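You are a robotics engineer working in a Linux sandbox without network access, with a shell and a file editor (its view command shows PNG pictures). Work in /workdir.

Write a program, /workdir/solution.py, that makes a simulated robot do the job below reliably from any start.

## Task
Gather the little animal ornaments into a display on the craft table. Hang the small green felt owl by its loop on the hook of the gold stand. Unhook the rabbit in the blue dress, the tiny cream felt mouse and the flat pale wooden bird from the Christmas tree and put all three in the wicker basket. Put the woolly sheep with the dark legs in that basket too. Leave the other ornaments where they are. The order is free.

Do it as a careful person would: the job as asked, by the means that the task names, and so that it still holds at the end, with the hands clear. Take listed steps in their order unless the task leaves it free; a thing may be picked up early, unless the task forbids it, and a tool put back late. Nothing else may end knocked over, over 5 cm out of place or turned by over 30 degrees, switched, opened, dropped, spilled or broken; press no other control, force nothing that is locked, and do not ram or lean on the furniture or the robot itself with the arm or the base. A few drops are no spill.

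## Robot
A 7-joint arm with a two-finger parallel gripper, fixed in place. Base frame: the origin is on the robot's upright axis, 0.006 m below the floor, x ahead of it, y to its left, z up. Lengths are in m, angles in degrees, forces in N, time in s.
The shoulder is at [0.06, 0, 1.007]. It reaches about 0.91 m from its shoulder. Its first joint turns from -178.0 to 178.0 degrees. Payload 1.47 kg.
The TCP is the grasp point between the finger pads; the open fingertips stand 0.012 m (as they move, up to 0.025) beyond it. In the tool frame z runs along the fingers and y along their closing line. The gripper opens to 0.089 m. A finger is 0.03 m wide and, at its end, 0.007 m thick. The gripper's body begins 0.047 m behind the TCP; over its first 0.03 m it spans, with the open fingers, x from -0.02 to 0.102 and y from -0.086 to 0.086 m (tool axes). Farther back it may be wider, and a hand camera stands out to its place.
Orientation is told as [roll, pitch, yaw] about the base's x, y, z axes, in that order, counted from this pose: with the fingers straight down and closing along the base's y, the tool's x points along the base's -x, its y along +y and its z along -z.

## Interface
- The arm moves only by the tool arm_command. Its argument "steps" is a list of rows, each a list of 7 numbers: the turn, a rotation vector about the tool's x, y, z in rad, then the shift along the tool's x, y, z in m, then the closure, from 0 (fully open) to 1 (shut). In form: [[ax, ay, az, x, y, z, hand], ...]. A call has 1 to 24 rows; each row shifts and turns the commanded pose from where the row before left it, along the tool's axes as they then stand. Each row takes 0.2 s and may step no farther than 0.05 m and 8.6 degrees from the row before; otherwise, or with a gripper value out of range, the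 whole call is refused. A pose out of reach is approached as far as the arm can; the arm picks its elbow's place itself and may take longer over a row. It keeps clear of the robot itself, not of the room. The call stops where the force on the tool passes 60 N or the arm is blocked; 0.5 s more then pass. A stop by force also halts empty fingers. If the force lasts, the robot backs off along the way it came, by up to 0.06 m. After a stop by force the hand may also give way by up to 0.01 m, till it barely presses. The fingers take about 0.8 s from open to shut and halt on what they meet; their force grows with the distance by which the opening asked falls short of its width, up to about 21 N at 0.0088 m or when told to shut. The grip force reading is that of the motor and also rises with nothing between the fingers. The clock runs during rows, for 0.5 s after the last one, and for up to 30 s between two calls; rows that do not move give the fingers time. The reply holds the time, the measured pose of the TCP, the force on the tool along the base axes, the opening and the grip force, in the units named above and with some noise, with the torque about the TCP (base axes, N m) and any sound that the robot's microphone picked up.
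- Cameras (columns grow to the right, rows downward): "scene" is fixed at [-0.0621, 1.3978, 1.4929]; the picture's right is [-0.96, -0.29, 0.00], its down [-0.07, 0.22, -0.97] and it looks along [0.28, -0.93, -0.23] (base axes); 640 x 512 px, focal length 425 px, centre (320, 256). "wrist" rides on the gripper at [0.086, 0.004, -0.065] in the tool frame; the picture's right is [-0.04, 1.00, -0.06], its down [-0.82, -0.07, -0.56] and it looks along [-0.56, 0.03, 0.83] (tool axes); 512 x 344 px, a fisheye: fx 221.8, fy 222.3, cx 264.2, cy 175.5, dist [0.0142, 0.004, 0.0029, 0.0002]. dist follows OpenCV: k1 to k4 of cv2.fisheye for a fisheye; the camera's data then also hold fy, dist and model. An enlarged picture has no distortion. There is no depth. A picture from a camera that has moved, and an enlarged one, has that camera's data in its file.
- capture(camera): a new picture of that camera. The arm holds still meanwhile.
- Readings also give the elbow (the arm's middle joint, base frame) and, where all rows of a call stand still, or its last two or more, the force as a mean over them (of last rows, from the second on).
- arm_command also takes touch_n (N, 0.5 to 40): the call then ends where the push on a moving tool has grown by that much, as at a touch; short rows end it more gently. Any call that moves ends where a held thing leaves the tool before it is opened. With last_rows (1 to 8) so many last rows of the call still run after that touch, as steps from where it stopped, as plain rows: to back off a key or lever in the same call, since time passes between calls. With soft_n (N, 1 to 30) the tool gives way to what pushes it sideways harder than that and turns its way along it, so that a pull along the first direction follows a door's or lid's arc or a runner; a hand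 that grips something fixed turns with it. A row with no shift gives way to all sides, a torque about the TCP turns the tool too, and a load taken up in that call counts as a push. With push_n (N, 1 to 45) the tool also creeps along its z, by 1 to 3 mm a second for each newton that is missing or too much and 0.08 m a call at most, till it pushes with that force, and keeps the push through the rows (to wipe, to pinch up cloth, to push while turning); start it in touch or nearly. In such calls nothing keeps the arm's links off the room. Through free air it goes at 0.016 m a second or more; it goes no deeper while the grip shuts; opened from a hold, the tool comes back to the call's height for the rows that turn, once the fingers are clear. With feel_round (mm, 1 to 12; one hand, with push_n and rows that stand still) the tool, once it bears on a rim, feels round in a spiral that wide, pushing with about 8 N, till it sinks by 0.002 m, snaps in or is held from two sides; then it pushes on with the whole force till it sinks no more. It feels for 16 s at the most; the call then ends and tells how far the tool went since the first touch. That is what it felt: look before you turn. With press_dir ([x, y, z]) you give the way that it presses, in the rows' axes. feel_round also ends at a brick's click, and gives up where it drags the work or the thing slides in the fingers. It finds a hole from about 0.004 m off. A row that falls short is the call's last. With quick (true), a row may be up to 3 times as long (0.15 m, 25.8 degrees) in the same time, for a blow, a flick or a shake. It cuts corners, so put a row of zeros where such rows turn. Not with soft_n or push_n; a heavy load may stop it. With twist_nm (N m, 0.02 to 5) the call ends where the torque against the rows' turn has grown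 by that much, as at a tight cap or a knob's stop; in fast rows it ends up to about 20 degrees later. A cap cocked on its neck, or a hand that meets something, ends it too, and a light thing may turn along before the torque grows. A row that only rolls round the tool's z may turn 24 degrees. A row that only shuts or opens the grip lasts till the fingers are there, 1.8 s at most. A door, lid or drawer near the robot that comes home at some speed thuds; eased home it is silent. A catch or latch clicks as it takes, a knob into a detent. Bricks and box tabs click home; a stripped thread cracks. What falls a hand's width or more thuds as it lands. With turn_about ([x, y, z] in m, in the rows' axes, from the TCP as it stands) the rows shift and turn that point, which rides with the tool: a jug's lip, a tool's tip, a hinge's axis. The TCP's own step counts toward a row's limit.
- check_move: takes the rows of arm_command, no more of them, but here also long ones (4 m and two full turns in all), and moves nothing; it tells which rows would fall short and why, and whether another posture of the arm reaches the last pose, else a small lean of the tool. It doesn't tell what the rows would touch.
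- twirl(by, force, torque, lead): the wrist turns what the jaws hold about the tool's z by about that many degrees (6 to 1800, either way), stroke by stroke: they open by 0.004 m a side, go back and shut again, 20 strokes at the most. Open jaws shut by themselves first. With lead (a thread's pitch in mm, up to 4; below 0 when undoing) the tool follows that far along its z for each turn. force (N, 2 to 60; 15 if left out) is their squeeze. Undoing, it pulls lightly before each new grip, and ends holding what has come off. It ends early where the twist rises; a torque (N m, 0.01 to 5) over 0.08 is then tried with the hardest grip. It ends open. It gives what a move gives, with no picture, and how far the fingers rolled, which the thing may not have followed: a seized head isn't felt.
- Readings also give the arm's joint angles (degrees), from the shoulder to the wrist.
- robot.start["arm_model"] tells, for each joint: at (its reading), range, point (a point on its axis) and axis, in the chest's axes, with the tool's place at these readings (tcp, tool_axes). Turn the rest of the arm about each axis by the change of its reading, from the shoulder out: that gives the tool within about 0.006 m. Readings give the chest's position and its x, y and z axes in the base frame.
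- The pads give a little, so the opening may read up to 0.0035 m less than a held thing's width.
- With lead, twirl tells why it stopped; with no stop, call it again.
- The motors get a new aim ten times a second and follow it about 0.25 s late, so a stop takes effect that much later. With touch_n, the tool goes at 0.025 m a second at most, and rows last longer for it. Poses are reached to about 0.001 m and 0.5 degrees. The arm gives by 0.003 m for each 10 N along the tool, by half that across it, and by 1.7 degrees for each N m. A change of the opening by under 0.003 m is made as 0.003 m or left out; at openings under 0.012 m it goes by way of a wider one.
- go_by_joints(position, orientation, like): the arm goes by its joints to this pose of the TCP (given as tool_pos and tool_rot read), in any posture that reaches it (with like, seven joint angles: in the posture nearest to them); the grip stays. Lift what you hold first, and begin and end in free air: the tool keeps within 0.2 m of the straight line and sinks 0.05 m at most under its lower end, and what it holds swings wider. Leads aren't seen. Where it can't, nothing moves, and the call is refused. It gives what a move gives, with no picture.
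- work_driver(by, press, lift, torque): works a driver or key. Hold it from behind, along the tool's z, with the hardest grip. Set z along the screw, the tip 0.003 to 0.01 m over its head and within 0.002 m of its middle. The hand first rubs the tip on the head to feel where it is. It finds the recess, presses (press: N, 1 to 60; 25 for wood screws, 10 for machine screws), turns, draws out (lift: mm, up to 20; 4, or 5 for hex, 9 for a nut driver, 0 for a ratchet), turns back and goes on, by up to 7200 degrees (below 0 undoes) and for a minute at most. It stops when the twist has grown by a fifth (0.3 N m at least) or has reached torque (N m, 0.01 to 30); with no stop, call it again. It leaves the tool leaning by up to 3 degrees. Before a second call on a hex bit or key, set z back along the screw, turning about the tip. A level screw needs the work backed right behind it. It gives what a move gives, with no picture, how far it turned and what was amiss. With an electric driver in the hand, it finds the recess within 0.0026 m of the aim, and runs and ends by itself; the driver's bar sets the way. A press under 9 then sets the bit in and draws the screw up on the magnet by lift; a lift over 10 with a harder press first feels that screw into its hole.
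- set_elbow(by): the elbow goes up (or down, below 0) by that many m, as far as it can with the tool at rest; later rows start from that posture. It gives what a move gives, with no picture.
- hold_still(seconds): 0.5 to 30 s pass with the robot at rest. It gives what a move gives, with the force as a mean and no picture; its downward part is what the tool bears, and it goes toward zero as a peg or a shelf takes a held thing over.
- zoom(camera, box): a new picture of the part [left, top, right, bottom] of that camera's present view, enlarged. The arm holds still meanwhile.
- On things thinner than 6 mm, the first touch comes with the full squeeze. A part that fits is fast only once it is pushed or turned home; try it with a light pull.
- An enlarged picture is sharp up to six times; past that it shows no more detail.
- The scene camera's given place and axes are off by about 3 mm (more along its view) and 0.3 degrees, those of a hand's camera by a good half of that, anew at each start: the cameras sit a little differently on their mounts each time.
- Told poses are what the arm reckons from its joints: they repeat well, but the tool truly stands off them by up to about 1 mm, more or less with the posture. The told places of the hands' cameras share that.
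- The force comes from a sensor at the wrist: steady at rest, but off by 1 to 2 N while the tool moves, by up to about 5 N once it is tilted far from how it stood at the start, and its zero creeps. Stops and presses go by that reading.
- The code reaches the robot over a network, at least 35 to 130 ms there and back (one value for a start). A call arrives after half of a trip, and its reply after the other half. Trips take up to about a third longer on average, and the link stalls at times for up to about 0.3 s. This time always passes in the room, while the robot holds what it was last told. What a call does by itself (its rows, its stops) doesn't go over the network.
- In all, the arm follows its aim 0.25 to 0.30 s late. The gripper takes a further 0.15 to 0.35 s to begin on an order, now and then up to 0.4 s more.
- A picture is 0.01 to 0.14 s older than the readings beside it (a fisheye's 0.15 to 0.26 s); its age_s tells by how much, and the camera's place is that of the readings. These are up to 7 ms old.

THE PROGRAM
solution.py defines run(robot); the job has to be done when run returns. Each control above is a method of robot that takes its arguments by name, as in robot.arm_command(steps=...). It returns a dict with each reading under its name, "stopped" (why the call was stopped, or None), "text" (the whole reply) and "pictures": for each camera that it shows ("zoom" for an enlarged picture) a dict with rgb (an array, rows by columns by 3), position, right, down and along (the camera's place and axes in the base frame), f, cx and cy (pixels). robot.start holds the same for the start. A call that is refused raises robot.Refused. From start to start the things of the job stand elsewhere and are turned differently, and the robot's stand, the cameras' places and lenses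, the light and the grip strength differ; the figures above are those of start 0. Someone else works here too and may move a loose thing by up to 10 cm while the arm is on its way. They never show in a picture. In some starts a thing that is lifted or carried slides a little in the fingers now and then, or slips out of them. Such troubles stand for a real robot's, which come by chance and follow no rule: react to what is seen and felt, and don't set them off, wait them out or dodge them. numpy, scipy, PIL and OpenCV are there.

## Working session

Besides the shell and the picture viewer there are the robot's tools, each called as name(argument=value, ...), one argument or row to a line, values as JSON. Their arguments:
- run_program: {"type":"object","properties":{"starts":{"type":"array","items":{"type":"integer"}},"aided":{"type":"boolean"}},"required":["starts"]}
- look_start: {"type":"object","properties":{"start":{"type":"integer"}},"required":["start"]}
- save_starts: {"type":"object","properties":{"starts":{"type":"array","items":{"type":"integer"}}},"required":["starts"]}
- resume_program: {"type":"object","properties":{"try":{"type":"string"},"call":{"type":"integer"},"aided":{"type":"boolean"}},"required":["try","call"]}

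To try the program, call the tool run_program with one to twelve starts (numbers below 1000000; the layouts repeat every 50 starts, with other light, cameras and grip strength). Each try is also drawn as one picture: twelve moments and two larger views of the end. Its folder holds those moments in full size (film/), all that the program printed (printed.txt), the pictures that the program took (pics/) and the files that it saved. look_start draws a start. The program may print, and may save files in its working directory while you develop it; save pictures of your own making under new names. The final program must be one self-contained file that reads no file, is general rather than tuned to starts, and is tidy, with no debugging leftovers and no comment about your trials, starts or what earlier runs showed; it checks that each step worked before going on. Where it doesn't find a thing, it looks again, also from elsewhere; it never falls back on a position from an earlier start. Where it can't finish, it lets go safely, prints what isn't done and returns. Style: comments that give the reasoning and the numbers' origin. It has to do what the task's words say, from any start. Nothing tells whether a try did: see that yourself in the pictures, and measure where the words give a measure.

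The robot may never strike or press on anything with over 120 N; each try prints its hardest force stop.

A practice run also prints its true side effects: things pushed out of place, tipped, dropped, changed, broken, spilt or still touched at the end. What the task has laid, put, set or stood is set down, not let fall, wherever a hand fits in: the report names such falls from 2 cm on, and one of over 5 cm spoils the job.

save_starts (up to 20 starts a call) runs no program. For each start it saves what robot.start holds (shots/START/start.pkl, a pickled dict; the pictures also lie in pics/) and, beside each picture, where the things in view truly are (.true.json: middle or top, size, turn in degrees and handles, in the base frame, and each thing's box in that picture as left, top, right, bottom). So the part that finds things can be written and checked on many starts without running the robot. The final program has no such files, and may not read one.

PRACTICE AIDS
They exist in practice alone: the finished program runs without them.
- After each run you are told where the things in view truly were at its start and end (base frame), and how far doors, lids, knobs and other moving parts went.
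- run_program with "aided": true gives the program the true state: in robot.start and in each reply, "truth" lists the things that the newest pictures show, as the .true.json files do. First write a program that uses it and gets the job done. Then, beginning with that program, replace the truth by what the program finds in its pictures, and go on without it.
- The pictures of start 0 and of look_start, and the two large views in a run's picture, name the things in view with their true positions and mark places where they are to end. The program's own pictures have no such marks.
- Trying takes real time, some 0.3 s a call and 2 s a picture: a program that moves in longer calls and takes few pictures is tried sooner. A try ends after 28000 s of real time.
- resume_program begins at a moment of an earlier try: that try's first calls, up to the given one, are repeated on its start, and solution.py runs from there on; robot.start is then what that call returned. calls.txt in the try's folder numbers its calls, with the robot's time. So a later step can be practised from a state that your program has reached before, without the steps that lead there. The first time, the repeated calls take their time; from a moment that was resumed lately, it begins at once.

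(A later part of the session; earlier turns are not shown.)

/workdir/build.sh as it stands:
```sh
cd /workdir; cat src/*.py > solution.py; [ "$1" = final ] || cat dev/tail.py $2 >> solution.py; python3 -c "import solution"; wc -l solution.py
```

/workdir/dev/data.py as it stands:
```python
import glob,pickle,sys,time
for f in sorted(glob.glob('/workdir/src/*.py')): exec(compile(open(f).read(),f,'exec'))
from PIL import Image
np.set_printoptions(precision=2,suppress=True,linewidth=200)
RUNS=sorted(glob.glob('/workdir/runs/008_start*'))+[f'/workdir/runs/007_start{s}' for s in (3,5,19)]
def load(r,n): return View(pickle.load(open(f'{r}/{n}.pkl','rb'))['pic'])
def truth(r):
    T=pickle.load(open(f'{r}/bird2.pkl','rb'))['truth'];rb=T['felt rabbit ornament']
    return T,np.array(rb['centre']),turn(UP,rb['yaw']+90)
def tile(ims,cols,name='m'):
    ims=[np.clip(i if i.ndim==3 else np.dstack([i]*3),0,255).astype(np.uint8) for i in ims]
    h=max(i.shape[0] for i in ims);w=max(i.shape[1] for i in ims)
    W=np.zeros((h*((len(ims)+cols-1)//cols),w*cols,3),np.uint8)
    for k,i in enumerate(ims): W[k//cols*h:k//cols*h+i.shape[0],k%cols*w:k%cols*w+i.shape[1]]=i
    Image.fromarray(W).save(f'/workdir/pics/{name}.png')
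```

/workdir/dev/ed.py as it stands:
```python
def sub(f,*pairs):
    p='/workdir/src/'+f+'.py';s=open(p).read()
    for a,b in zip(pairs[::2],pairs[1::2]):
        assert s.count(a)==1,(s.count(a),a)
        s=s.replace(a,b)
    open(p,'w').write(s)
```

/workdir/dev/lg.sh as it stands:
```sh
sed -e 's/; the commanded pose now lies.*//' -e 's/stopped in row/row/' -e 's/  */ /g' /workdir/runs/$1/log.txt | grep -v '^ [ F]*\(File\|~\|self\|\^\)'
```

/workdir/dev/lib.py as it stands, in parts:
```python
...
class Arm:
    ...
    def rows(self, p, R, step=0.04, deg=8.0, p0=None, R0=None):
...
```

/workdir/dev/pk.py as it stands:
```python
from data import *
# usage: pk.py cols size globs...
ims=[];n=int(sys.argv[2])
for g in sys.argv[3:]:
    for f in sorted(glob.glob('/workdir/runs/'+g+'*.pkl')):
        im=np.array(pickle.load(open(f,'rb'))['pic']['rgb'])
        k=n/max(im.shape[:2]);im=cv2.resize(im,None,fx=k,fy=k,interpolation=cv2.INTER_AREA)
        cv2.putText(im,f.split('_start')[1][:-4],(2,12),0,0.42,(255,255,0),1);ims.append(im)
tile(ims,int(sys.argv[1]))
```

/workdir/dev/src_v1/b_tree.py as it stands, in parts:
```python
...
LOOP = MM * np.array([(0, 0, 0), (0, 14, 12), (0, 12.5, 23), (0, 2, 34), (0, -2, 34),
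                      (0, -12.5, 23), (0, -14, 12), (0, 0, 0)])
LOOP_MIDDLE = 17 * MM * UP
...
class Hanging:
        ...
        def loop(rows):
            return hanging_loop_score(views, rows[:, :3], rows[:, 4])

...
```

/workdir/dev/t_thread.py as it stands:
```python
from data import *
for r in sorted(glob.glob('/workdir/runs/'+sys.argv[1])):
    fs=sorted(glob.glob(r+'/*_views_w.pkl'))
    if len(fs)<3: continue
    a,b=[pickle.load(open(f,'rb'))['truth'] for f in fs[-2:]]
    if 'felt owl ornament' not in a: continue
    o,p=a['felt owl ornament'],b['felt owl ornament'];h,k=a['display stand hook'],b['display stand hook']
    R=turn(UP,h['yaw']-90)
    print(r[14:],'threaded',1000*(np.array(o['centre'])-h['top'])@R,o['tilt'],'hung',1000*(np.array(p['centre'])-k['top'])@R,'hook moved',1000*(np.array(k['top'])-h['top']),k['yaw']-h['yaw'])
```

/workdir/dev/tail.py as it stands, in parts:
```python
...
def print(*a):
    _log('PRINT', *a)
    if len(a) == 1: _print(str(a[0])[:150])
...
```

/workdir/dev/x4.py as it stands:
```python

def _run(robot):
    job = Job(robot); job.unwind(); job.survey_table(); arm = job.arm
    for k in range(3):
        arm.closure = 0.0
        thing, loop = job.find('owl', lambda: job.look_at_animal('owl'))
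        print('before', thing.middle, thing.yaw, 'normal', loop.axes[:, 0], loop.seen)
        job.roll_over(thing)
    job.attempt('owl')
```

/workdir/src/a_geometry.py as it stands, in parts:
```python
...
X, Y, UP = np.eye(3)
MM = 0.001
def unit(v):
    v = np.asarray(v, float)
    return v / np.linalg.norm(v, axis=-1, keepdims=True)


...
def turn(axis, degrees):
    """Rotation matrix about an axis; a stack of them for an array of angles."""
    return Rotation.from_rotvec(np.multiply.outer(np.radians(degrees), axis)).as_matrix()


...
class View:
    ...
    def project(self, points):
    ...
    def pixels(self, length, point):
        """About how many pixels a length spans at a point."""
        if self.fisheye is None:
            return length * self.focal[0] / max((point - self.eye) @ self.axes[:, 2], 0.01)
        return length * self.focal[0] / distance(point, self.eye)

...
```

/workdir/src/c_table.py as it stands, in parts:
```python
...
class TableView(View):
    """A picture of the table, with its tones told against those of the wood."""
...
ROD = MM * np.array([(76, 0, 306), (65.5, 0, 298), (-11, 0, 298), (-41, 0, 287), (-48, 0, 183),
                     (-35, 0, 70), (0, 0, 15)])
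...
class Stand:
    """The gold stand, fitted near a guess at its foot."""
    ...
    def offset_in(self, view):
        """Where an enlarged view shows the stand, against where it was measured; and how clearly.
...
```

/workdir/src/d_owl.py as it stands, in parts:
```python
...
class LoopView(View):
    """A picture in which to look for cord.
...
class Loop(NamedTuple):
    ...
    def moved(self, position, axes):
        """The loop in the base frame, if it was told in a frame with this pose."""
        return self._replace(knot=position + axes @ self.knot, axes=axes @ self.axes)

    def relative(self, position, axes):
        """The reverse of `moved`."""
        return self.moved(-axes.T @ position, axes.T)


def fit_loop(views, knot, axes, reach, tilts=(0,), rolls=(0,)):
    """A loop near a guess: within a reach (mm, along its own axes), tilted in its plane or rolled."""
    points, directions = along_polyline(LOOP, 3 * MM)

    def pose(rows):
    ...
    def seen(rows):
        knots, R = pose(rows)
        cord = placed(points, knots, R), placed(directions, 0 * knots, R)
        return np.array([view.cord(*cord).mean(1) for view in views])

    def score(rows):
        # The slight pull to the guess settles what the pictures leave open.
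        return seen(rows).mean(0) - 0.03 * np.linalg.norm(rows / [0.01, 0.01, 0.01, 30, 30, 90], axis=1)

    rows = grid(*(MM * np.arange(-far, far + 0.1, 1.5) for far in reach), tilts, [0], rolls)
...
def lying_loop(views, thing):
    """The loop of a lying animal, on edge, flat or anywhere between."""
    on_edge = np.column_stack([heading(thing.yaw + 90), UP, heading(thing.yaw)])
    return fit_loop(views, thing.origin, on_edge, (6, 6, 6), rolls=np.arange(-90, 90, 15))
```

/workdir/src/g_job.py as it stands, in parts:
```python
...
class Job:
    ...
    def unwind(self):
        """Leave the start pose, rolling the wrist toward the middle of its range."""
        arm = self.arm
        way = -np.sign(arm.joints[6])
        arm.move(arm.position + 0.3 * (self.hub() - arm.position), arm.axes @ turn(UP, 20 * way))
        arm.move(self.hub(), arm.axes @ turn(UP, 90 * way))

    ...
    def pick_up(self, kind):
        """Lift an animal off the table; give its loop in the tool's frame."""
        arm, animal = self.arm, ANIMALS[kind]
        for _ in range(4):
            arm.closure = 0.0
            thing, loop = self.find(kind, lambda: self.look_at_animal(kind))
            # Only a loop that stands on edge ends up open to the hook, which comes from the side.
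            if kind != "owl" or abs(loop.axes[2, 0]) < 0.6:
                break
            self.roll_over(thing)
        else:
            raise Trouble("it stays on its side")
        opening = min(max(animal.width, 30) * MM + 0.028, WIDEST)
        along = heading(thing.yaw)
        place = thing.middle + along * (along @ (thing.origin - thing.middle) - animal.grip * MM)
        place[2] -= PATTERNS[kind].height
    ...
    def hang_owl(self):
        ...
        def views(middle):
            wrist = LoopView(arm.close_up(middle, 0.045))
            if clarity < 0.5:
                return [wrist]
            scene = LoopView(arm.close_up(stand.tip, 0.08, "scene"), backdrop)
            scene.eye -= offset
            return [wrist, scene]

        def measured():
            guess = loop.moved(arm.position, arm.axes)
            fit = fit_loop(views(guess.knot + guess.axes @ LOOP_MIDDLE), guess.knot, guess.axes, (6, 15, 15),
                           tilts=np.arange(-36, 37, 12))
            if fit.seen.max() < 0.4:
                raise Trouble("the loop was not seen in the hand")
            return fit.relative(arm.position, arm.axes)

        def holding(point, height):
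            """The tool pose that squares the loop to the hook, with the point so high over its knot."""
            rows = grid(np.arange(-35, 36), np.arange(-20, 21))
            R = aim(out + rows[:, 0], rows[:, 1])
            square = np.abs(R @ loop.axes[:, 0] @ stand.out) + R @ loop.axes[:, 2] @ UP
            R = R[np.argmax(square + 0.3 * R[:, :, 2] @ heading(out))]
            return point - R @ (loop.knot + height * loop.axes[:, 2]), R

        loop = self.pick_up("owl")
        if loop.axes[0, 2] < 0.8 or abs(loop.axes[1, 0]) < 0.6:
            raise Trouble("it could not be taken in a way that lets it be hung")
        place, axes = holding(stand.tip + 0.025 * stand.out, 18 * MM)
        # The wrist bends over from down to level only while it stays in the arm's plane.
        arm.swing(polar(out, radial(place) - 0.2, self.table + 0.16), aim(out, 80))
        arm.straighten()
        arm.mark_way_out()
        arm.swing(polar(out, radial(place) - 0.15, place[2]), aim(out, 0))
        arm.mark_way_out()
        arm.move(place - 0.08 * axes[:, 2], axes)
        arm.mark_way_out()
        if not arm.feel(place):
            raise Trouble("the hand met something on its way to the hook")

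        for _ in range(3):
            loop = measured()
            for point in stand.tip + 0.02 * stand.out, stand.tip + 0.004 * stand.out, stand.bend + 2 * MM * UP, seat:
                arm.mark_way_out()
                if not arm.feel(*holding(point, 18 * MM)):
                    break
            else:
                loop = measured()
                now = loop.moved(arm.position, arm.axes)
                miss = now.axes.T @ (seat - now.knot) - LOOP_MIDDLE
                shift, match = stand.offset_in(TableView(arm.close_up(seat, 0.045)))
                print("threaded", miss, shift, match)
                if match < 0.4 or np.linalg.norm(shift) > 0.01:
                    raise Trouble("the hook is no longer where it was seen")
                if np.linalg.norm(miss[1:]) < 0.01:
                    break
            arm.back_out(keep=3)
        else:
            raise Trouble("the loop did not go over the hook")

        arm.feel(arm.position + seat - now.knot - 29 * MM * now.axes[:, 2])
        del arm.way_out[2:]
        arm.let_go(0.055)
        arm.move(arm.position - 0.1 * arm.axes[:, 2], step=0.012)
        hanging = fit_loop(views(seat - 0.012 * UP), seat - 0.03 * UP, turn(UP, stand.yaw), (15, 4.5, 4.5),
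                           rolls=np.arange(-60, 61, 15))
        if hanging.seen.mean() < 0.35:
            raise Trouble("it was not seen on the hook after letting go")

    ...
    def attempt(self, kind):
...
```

```bash
cd /workdir/dev; cat > t_over.py <<'E'
from data import *
L=lambda f:pickle.load(open(f,'rb'))
ims=[]
for r in sys.argv[1:]:
    r='/workdir/runs/'+r
    fs=sorted(glob.glob(r+'/*look_at_stand*'))[-3:];d=L(fs[0]);T=d['truth']
    st=T['ornament display stand'];foot=np.array(st['centre']);foot[2]-=0.152
    stand=Stand([TableView(L(f)['pic']) for f in fs],foot)
    back=TableView(L(sorted(glob.glob(r+'/*hang_owl_s*'))[-1])['pic']);off,cl=stand.offset_in(back)
    ws=sorted(glob.glob(r+'/*views_w*'))[-3:];ss=sorted(glob.glob(r+'/*views_s*'))[-3:]
    for w,s in zip(ws,ss):
        d=L(w);o=d['truth']['felt owl ornament'];w=LoopView(d['pic']);s=LoopView(L(s)['pic'],back);s.eye-=off
        knot=np.array(o['centre'])+0.0075*UP;R=turn(UP,stand.yaw)
        fit=fit_loop([w,s],knot,R,(6,15,15),tilts=np.arange(-36,37,12))
        print(r[14:],'fit-true',1000*(fit.knot-knot)@R,'mid',1000*(fit.knot+fit.axes@LOOP_MIDDLE-knot-LOOP_MIDDLE)@R,fit.seen,R.T@fit.axes[:,2],R.T@fit.axes[:,0],o['yaw']-stand.yaw,o['tilt'])
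        for v in (w,s):
            im=v.rgb.astype(np.uint8).copy()
            for P,c in ((stand.foot+ROD@R.T,(255,0,0)),(fit.knot+LOOP@fit.axes.T,(0,255,0)),(knot+LOOP@R.T,(0,128,255))):
                cv2.polylines(im,[np.int32(v.project(P))],False,c,1,cv2.LINE_AA)
            c=v.project(knot+0.01*UP);h=v.pixels(0.04,knot)
            ims.append(cv2.resize(cv2.getRectSubPix(im,(int(2*h),int(2*h)),tuple(c)),(320,320)))
tile(ims,6)
E
python3 t_over.py 022_start65 022_start55 019_start2 019_start64
```

```text
022_start65 fit-true [ 6.39 -8.07  6.9 ] mid [ 6.64 -6.62  6.83] [0.65 0.98] [0.01 0.09 1.  ] [ 0.98 -0.17  0.  ] 17.409584554859663 3
022_start65 fit-true [ 1.24 -3.93 -0.19] mid [ 1.44 -2.95 -0.22] [0.53 0.83] [0.01 0.06 1.  ] [ 1.   -0.1  -0.01] 24.409584554859663 1
022_start65 fit-true [ 1.58 -0.91  0.27] mid [ 0.96 -2.31  0.2 ] [0.67 0.76] [-0.04 -0.08  1.  ] [0.99 0.1  0.05] 24.409584554859663 2
022_start55 fit-true [ 0.03  0.56 -1.97] mid [-1.33  4.56 -2.51] [0.81 0.86] [-0.08  0.24  0.97] [0.99 0.1  0.06] 24.719771631535025 16
022_start55 fit-true [ 0.61 -0.09 -2.48] mid [-0.45 -0.42 -2.52] [0.85 0.74] [-0.06 -0.02  1.  ] [0.99 0.09 0.06] 25.719771631535025 2
022_start55 fit-true [ 0.99 -2.95 -1.76] mid [ 1.71 -1.17 -1.87] [0.56 0.74] [0.04 0.1  0.99] [ 0.99  0.09 -0.05] 24.719771631535025 2
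019_start2 fit-true [1.34 0.43 0.1 ] mid [1.47 0.7  0.1 ] [0.63 0.87] [0.01 0.02 1.  ] [ 1.   -0.05 -0.01] 29.555966836260723 2
019_start2 fit-true [0.52 0.35 0.74] mid [1.05 1.54 0.69] [0.59 0.89] [0.03 0.07 1.  ] [ 0.99  0.12 -0.04] 39.55596683626072 5
019_start2 fit-true [ 0.74 -1.2   0.02] mid [ 1.43 -1.2   0.01] [0.69 0.82] [ 0.04 -0.    1.  ] [ 0.99  0.17 -0.04] 35.55596683626072 1
019_start64 fit-true [ 1.31 -0.53  2.79] mid [ 0.61 -0.18  2.77] [0.62 0.94] [-0.04  0.02  1.  ] [ 1.   -0.04  0.04] 29.339154045005074 3
019_start64 fit-true [-0.24 -1.43  1.11] mid [-0.8  -1.04  1.1 ] [0.73 0.91] [-0.03  0.02  1.  ] [1.   0.06 0.03] 39.339154045005074 4
019_start64 fit-true [-1.76 -0.03  1.61] mid [-0.19 -0.75  1.53] [0.76 0.78] [ 0.09 -0.04  0.99] [ 0.99  0.05 -0.09] 37.339154045005074 2
```

View /workdir/pics/m.png

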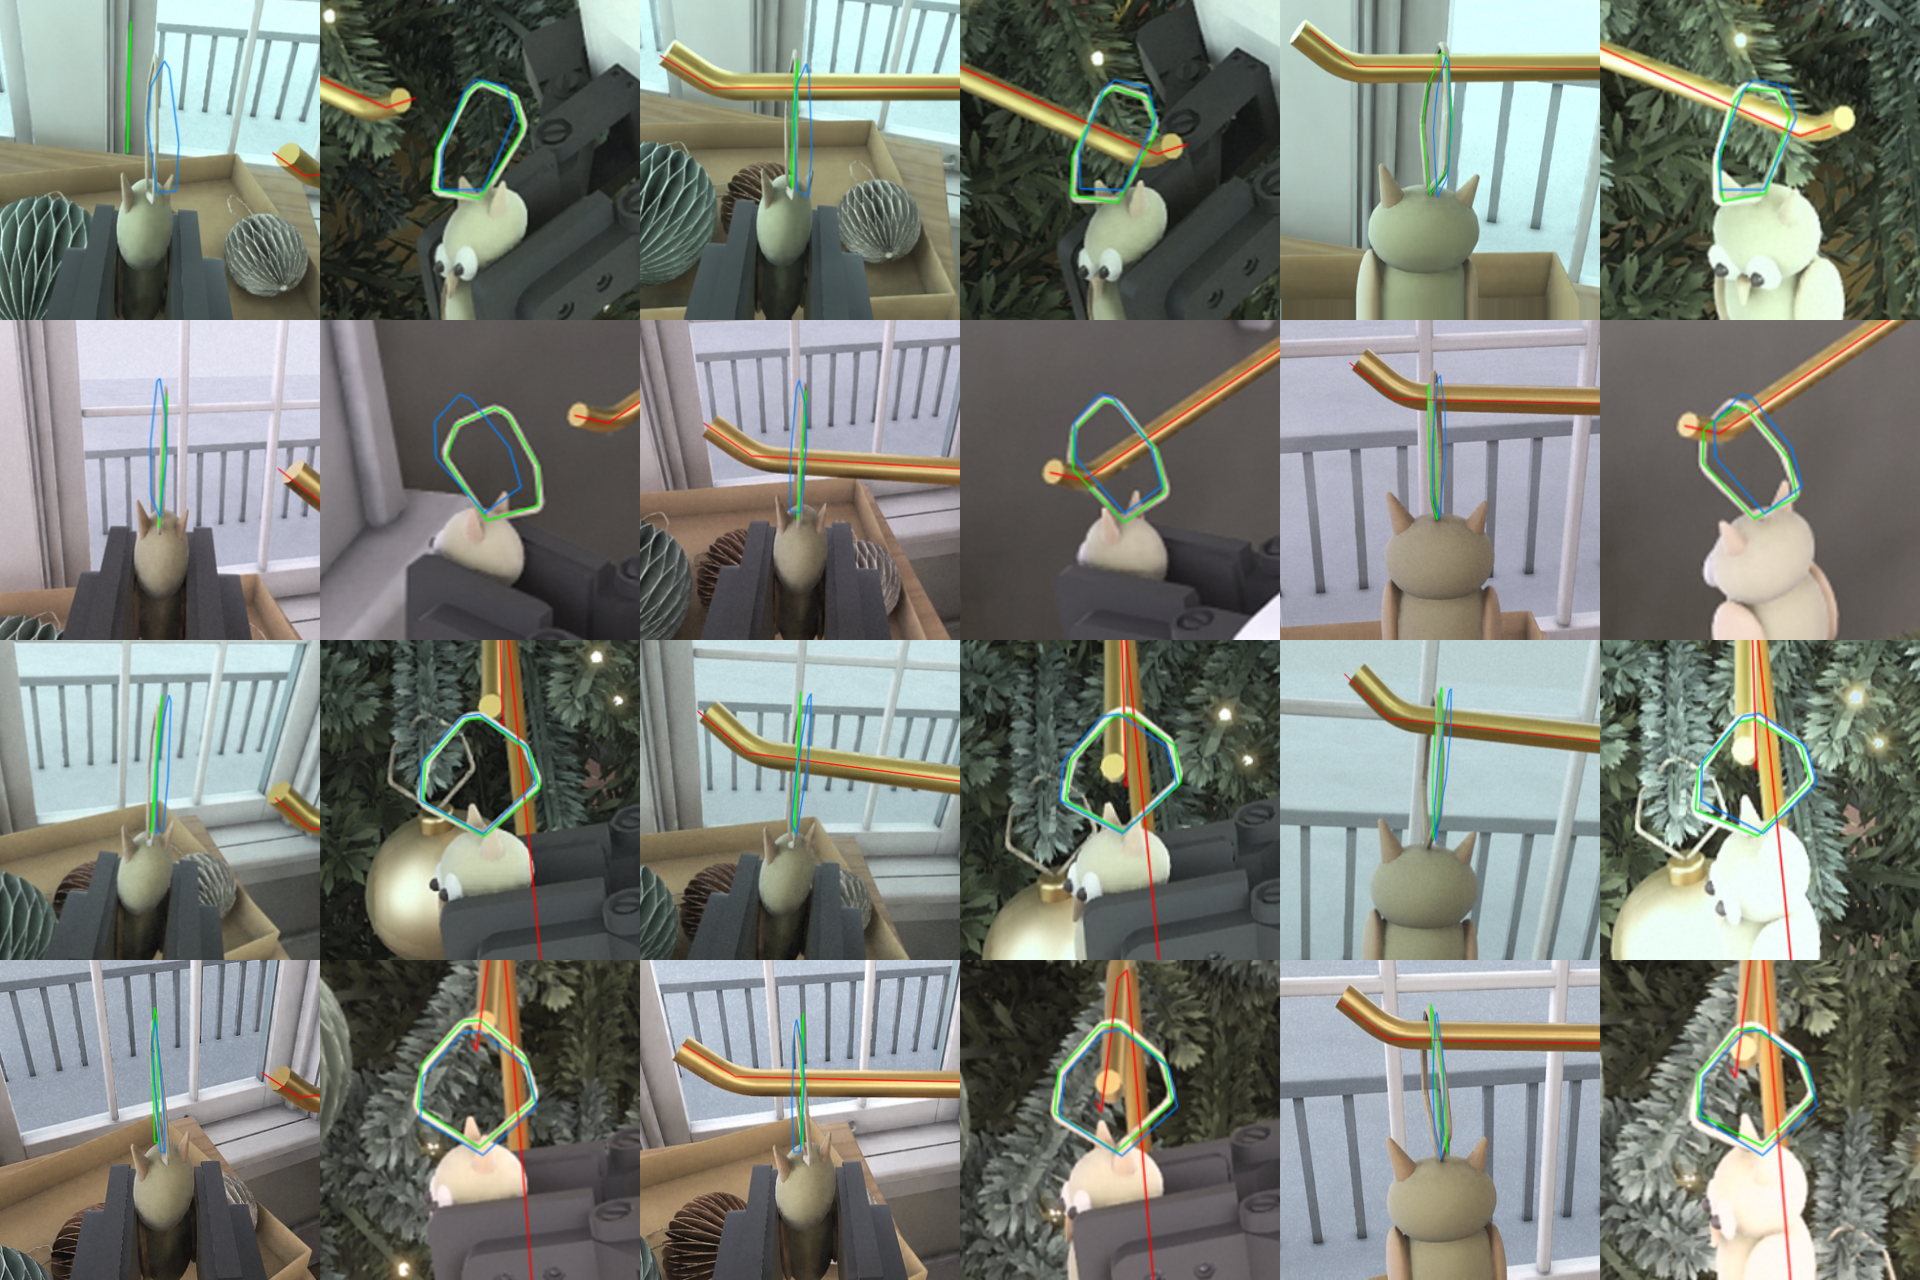

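```bash
cd /workdir/dev && python3 - <<'E'
from ed import *
sub('d_owl','''        # The slight pull to the guess settles what the pictures leave open.
        return seen(rows).mean(0) - 0.03 * np.linalg.norm(rows / [0.01, 0.01, 0.01, 30, 30, 90], axis=1)
''','''        # A slight pull to the guess settles what the pictures leave open. Lines beyond the reach
        # belong to the room.
        pull = 0.03 * np.linalg.norm(rows / [0.01, 0.01, 0.01, 30, 30, 90], axis=1)
        return seen(rows).mean(0) - pull - (np.abs(rows[:, :3]) / MM > np.add(reach, 0.5)).any(1)
''')
sub('g_job','''            guess = loop.moved(arm.position, arm.axes)
            fit = fit_loop(views(guess.knot + guess.axes @ LOOP_MIDDLE), guess.knot, guess.axes, (6, 15, 15),''',
'''            guess = loop.centred().moved(arm.position, arm.axes)
            fit = fit_loop(views(guess.knot + guess.axes @ LOOP_MIDDLE), guess.knot, guess.axes, (3, 15, 15),''',
'''        loop = self.pick_up("owl")
        if loop.axes[0, 2] < 0.8 or abs(loop.axes[1, 0]) < 0.6:''','''        loop = self.pick_up("owl").centred()
        if loop.axes[0, 2] < 0.8:''',
'''        def holding(point, height):
            """The tool pose that squares the loop to the hook, with the point so high over its knot."""''',
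'''        def holding(point):
            """The tool pose that squares the loop to the hook, with its middle at a point."""''',
'(loop.knot + height * loop.axes[:, 2])','(loop.knot + loop.axes @ LOOP_MIDDLE)',
'holding(stand.tip + 0.025 * stand.out, 18 * MM)','holding(stand.tip + 0.025 * stand.out)',
'holding(point, 18 * MM)','holding(point)','29 * MM * now','26 * MM * now','abs(loop.axes[2, 0]) < 0.6','abs(loop.axes[2, 0]) < 0.5')
sub('d_owl','''        return self.moved(-axes.T @ position, axes.T)
''','''        return self.moved(-axes.T @ position, axes.T)

    def centred(self):
        """The loop (in the tool's frame) once the pads have squared its animal up between them."""
        knot, up = self.knot * [1, 0, 1], unit(self.axes[:, 2] * [1, 0, 1])
        return self._replace(knot=knot, axes=np.column_stack([Y, np.cross(up, Y), up]))
''','on_edge, (6, 6, 6)','on_edge, (6, 9, 6)')
E
cd ..; sh build.sh dev dev/x4.py
```

```text
1385 solution.py
```

run_program(
  starts=[55,65],
  aided=true,
)

```text
start 55: the program ran to its end; ended at 165 s after 87 calls; force stops 0; side effects: none; picture: runs/023_start55/film.png
truly, at the start (base frame, m): felt owl ornament middle [0.531, -0.006, 0.78], turned -1.0 degrees; display stand hook top [0.76, 0.032, 1.069], turned 161.0 degrees; wicker basket middle [0.487, 0.367, 0.813], turned -86.0 degrees; felt rabbit ornament middle [0.227, -0.562, 1.596], turned -92.0 degrees; felt mouse ornament middle [0.269, -0.491, 1.524], turned -92.0 degrees; felt sheep ornament middle [0.407, -0.032, 0.779], turned 2.0 degrees
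truly, at the end (base frame, m): felt owl ornament middle [0.764, 0.043, 1.03], turned 96.0 degrees; display stand hook top [0.76, 0.032, 1.069], turned 161.0 degrees; wicker basket middle [0.487, 0.367, 0.813], turned -86.0 degrees; felt rabbit ornament middle [0.227, -0.562, 1.596], turned -92.0 degrees; felt mouse ornament middle [0.269, -0.491, 1.524], turned -92.0 degrees; felt sheep ornament middle [0.407, -0.032, 0.779], turned 2.0 degrees; ornament display stand middle [0.747, -0.003, 0.921], turned 161.0 degrees; mint paper honeycomb ball middle [0.972, 0.163, 0.827], turned 82.0 degrees; small cream paper honeycomb ball middle [0.953, -0.049, 0.808], turned 78.0 degrees; brown paper honeycomb drop middle [0.976, 0.072, 0.801], turned -157.0 degrees; green fold-out ornament cover middle [0.695, 0.373, 0.769], turned to -0.0 degrees (shut 0.0, open 355.0); bauble middle [0.629, -0.341, 1.05], turned -92.0 degrees; shallow card tray middle [0.983, 0.086, 0.789], turned -95.0 degrees
truly, parts that move: right table drawer slides from 0 (shut) to 320 (open) mm: 0 at the start, 0 to 0 on the way, 0 at the end; green fold-out ornament cover turns from 0 (shut) to 355 (open) degrees: -0 at the start, -0 to -0 on the way, -0 at the end

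start 65: the program ran to its end; ended at 154 s after 87 calls; force stops 0; side effects: none; picture: runs/023_start65/film.png
truly, at the start (base frame, m): felt owl ornament middle [0.434, 0.316, 0.765], turned 45.0 degrees; display stand hook top [0.553, 0.463, 1.054], turned -117.0 degrees; wooden bird ornament middle [0.568, -0.226, 1.382], turned -45.0 degrees; wicker basket middle [0.152, 0.501, 0.799], turned 50.0 degrees; felt rabbit ornament middle [0.626, -0.288, 1.581], turned -45.0 degrees; felt mouse ornament middle [0.603, -0.209, 1.509], turned -45.0 degrees; felt sheep ornament middle [0.366, 0.208, 0.764], turned 47.0 degrees; large lace bow middle [0.477, -0.328, 1.118], turned -45.0 degrees; teal paper honeycomb ball middle [0.732, -0.006, 1.294], turned -45.0 degrees; large ribbon bow middle [0.5, -0.407, 1.23], turned -45.0 degrees; pink paper honeycomb drop middle [0.537, -0.4, 1.055], turned -45.0 degrees; knitted skate ornament middle [0.564, -0.456, 1.317], turned -45.0 degrees; mint bauble middle [0.689, -0.169, 1.576], turned -45.0 degrees; bauble middle [0.744, 0.156, 1.035], turned -45.0 degrees; large bead garland middle [0.692, -0.42, 1.214]
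truly, at the end (base frame, m): felt owl ornament middle [0.543, 0.467, 1.015], turned 166.0 degrees; display stand hook top [0.553, 0.463, 1.054], turned -117.0 degrees; wooden bird ornament middle [0.568, -0.226, 1.382], turned -45.0 degrees; wicker basket middle [0.152, 0.501, 0.799], turned 50.0 degrees; felt rabbit ornament middle [0.626, -0.288, 1.581], turned -45.0 degrees; felt mouse ornament middle [0.603, -0.209, 1.509], turned -45.0 degrees; felt sheep ornament middle [0.366, 0.208, 0.764], turned 47.0 degrees; ornament display stand middle [0.587, 0.445, 0.906], turned -117.0 degrees; bauble middle [0.744, 0.156, 1.035], turned -45.0 degrees; mint paper honeycomb ball middle [0.554, 0.693, 0.812], turned 151.0 degrees; brown paper honeycomb drop middle [0.641, 0.664, 0.786], turned -88.0 degrees; small cream paper honeycomb ball middle [0.746, 0.6, 0.793], turned 147.0 degrees; bauble middle [0.741, 0.207, 0.775], turned -45.0 degrees; small green paper honeycomb ball middle [0.864, 0.238, 0.893], turned -45.0 degrees; shallow card tray middle [0.63, 0.677, 0.774], turned -26.0 degrees
truly, parts that move: green fold-out ornament cover turns from 0 (shut) to 355 (open) degrees: -0 at the start, -0 to -0 on the way, -0 at the end
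```

```bash
cd /workdir; for s in 55 65; do sh dev/lg.sh 023_start$s | grep -E 'PRINT|stroke|FIT Loop [mh]' | cut -c1-200; done; cd dev; python3 t_thread.py '023*'; python3 pk.py 6 300 '023_start55/*look_at_animal' '023_start65/*look_at_animal'
```

```text
PRINT before [0.533 0.012 0.784] 267.76491076122517 normal [ 0.998 -0.059 0.013] [0.571 0.716]
24 stroke:704 t48 [0.562 0.01 0.809] [ 21 20 -20 120 10 41 -4] [0. 0.2 0.2] 0.0 18.0
PRINT before [0.536 0.012 0.782] 267.03973881505686 normal [ 0.962 -0.011 0.273] [0.411 0.575]
34 stroke:704 t74 [0.566 0.01 0.809] [ 24 21 -23 119 13 41 -5] [0.4 0. 0.7] 0.0 20.9
PRINT before [0.539 0.013 0.784] 269.6821979824279 normal [ 0.999 -0.002 0.035] [0.362 0.6 ]
44 stroke:704 t99 [0.569 0.012 0.808] [ 28 23 -27 118 15 42 -9] [0.2 0. 0.6] 0.0 16.7
PRINT scene [-0.006 -0.002 0.002] 0.9596002697944641
 FIT Loop measured knot=[0.793 0.083 1.057] seen=[0.822 0.903]
 FIT Loop measured knot=[0.764 0.043 1.049] seen=[0.821 0.752]
PRINT threaded [ 0. -0.001 0.001] [-0.001 -0.003 -0.001] 0.8887583017349243
 FIT Loop hang_owl knot=[0.766 0.043 1.035] seen=[0.776 0.719]
PRINT before [0.421 0.332 0.773] 313.8151542072368 normal [0.737 0.676 0.027] [0.719 0.728]
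24 stroke:704 t45 [0.442 0.354 0.791] [ 42 24 1 116 -1 39 0] [ 0.1 0.1 -0.2] 0.0 19.0
PRINT before [0.418 0.329 0.771] 311.80517970539984 normal [0.69 0.687 0.226] [0.516 0.488]
34 stroke:704 t68 [0.44 0.349 0.793] [ 42 23 1 118 0 39 1] [-0.1 -0.1 -0.3] 0.0 20.8
PRINT before [0.422 0.332 0.77 ] 316.23523077791333 normal [ 0.702 0.712 -0.001] [0.762 0.508]
44 stroke:704 t92 [0.442 0.353 0.791] [ 43 24 0 117 0 40 -4] [0.2 0.6 0.7] 0.0 19.8
PRINT scene [ 0. 0.001 -0.002] 0.7358741164207458
 FIT Loop measured knot=[0.508 0.496 1.045] seen=[0.593 0.877]
 FIT Loop measured knot=[0.543 0.472 1.037] seen=[0.467 0.857]
PRINT threaded [ 0.002 -0. -0.002] [ 0.001 -0.001 -0.001] 0.8594335913658142
 FIT Loop hang_owl knot=[0.543 0.475 1.025] seen=[0.702 0.845]
023_start55 threaded [ 11.38   0.74 -26.  ] 2 hung [ 11.7  -0.2 -39. ] hook moved [0. 0. 0.] 0.0
023_start65 threaded [ 11.63  -0.81 -24.  ] 6 hung [ 10.73   0.98 -39.  ] hook moved [0. 0. 0.] 0.0
```

```bash
cd /workdir; sed -n '72,75p' runs/021_start55/calls.txt | cut -c1-100; cat > dev/x5.py <<'E'

def _run(robot):
    job = Job(robot); job.unwind()
    job.attempt('owl')
E
sh build.sh dev dev/x5.py
```

```text
72 116.7 s capture
73 118.3 s arm_command
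74 118.5 s capture
75 127.8 s arm_command
1380 solution.py
```

resume_program(
  try="021_start55",
  call=73,
  aided=true,
)

```text
start 55: the program ran to its end; ended at 239 s after 75 calls; force stops 0; side effects: none; picture: runs/024_start55/film.png
truly, at the start (base frame, m): felt owl ornament middle [0.531, -0.006, 0.78], turned -1.0 degrees; display stand hook top [0.76, 0.032, 1.069], turned 161.0 degrees; wicker basket middle [0.487, 0.367, 0.813], turned -86.0 degrees; felt rabbit ornament middle [0.227, -0.562, 1.596], turned -92.0 degrees; felt mouse ornament middle [0.269, -0.491, 1.524], turned -92.0 degrees; felt sheep ornament middle [0.407, -0.032, 0.779], turned 2.0 degrees
truly, at the end (base frame, m): felt owl ornament middle [0.763, 0.041, 1.03], turned -75.0 degrees; display stand hook top [0.76, 0.032, 1.069], turned 161.0 degrees; wicker basket middle [0.487, 0.367, 0.813], turned -86.0 degrees; felt rabbit ornament middle [0.227, -0.562, 1.596], turned -92.0 degrees; felt mouse ornament middle [0.269, -0.491, 1.524], turned -92.0 degrees; felt sheep ornament middle [0.407, -0.032, 0.779], turned 2.0 degrees; ornament display stand middle [0.747, -0.003, 0.921], turned 161.0 degrees; mint paper honeycomb ball middle [0.972, 0.163, 0.827], turned 82.0 degrees; small cream paper honeycomb ball middle [0.953, -0.049, 0.808], turned 78.0 degrees; brown paper honeycomb drop middle [0.976, 0.072, 0.801], turned -157.0 degrees; green fold-out ornament cover middle [0.695, 0.373, 0.769], turned to -0.0 degrees (shut 0.0, open 355.0); shallow card tray middle [0.983, 0.086, 0.789], turned -95.0 degrees; bauble middle [0.629, -0.341, 1.05], turned -92.0 degrees
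truly, parts that move: right table drawer slides from 0 (shut) to 320 (open) mm: 0 at the start, 0 to 0 on the way, 0 at the end; green fold-out ornament cover turns from 0 (shut) to 355 (open) degrees: -0 at the start, -0 to -0 on the way, -0 at the end
```

```bash
cd /workdir; r=$(ls runs | tail -1); echo $r; sh dev/lg.sh $r | grep -E 'PRINT|stroke|roll_over|FIT Loop [mh]|fit:owl/2' | cut -c1-200; cd dev; python3 pk.py 6 300 "$r/*look_at_animal"
```

```text
024_start55
PRINT scene [-0.007 -0.003 0.003] 0.9661849141120911
 FIT Lying fit:owl/2 likeness=0.64 middle=[ 0.416 -0.023 0.781] yaw=174.78 origin=[ 0.391 -0.02 0.781]
 FIT Lying fit:owl/2 likeness=0.61 middle=[0.625 0.157 0.785] yaw=335.67 origin=[0.649 0.147 0.785]
32 roll_over:1014 t166 [0.522 0.089 0.919] [ 29 -7 -18 139 -2 30 -4] [ 0.4 0.3 -0.4] 0.0 21.5
33 roll_over:1015 t168 [0.624 0.151 0.907] [ 30 26 -18 94 9 62 -56] [0.4 0.3 0. ] 0.0 21.5
34 roll_over:1017 t173 [0.624 0.151 0.821] [ 28 32 -16 99 11 50 -58] [0.3 0.1 0.1] 0.0 21.5 row 20: TOUCH
35 stroke:704 t178 [0.638 0.184 0.812] [ 29 37 -14 93 11 52 -55] [-0.8 0. 3.4] 0.0 21.3
36 roll_over:1019 t181 [0.638 0.184 0.831] [ 29 35 -14 92 11 54 -54] [ 0.1 0.1 -0.1] 0.0 21.9
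37 roll_over:1020 t183 [0.624 0.151 0.907] [ 28 26 -16 94 8 62 -55] [ 0.1 0.1 -0.3] 0.0 21.0
 FIT Lying fit:owl/2 likeness=0.64 middle=[ 0.416 -0.023 0.78 ] yaw=170.21 origin=[ 0.392 -0.018 0.78 ]
 FIT Lying fit:owl/2 likeness=0.71 middle=[0.63 0.177 0.785] yaw=341.11 origin=[0.654 0.169 0.785]
 FIT Loop measured knot=[0.787 0.087 1.052] seen=[0.733 0.874]
 FIT Loop measured knot=[0.764 0.042 1.047] seen=[0.765 0.802]
PRINT threaded [-0. 0.001 0.001] [-0. -0.003 0. ] 0.8999330401420593
 FIT Loop hang_owl knot=[0.767 0.041 1.034] seen=[0.747 0.723]
```

View /workdir/pics/m.png

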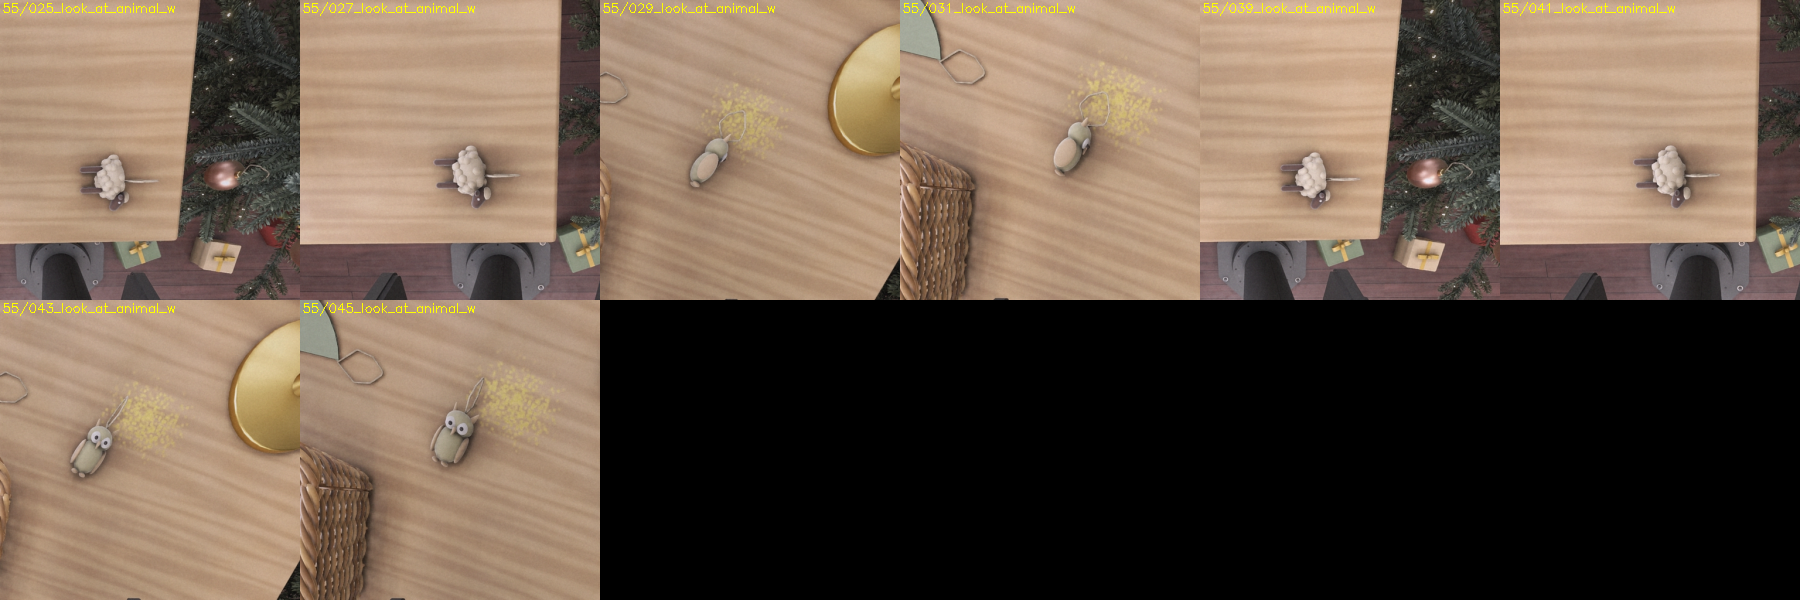

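```bash
cd /workdir; sh build.sh; df -h . | tail -1
```

```text
1376 solution.py
/dev/vda        252G  4.0G   78G   5% /
```

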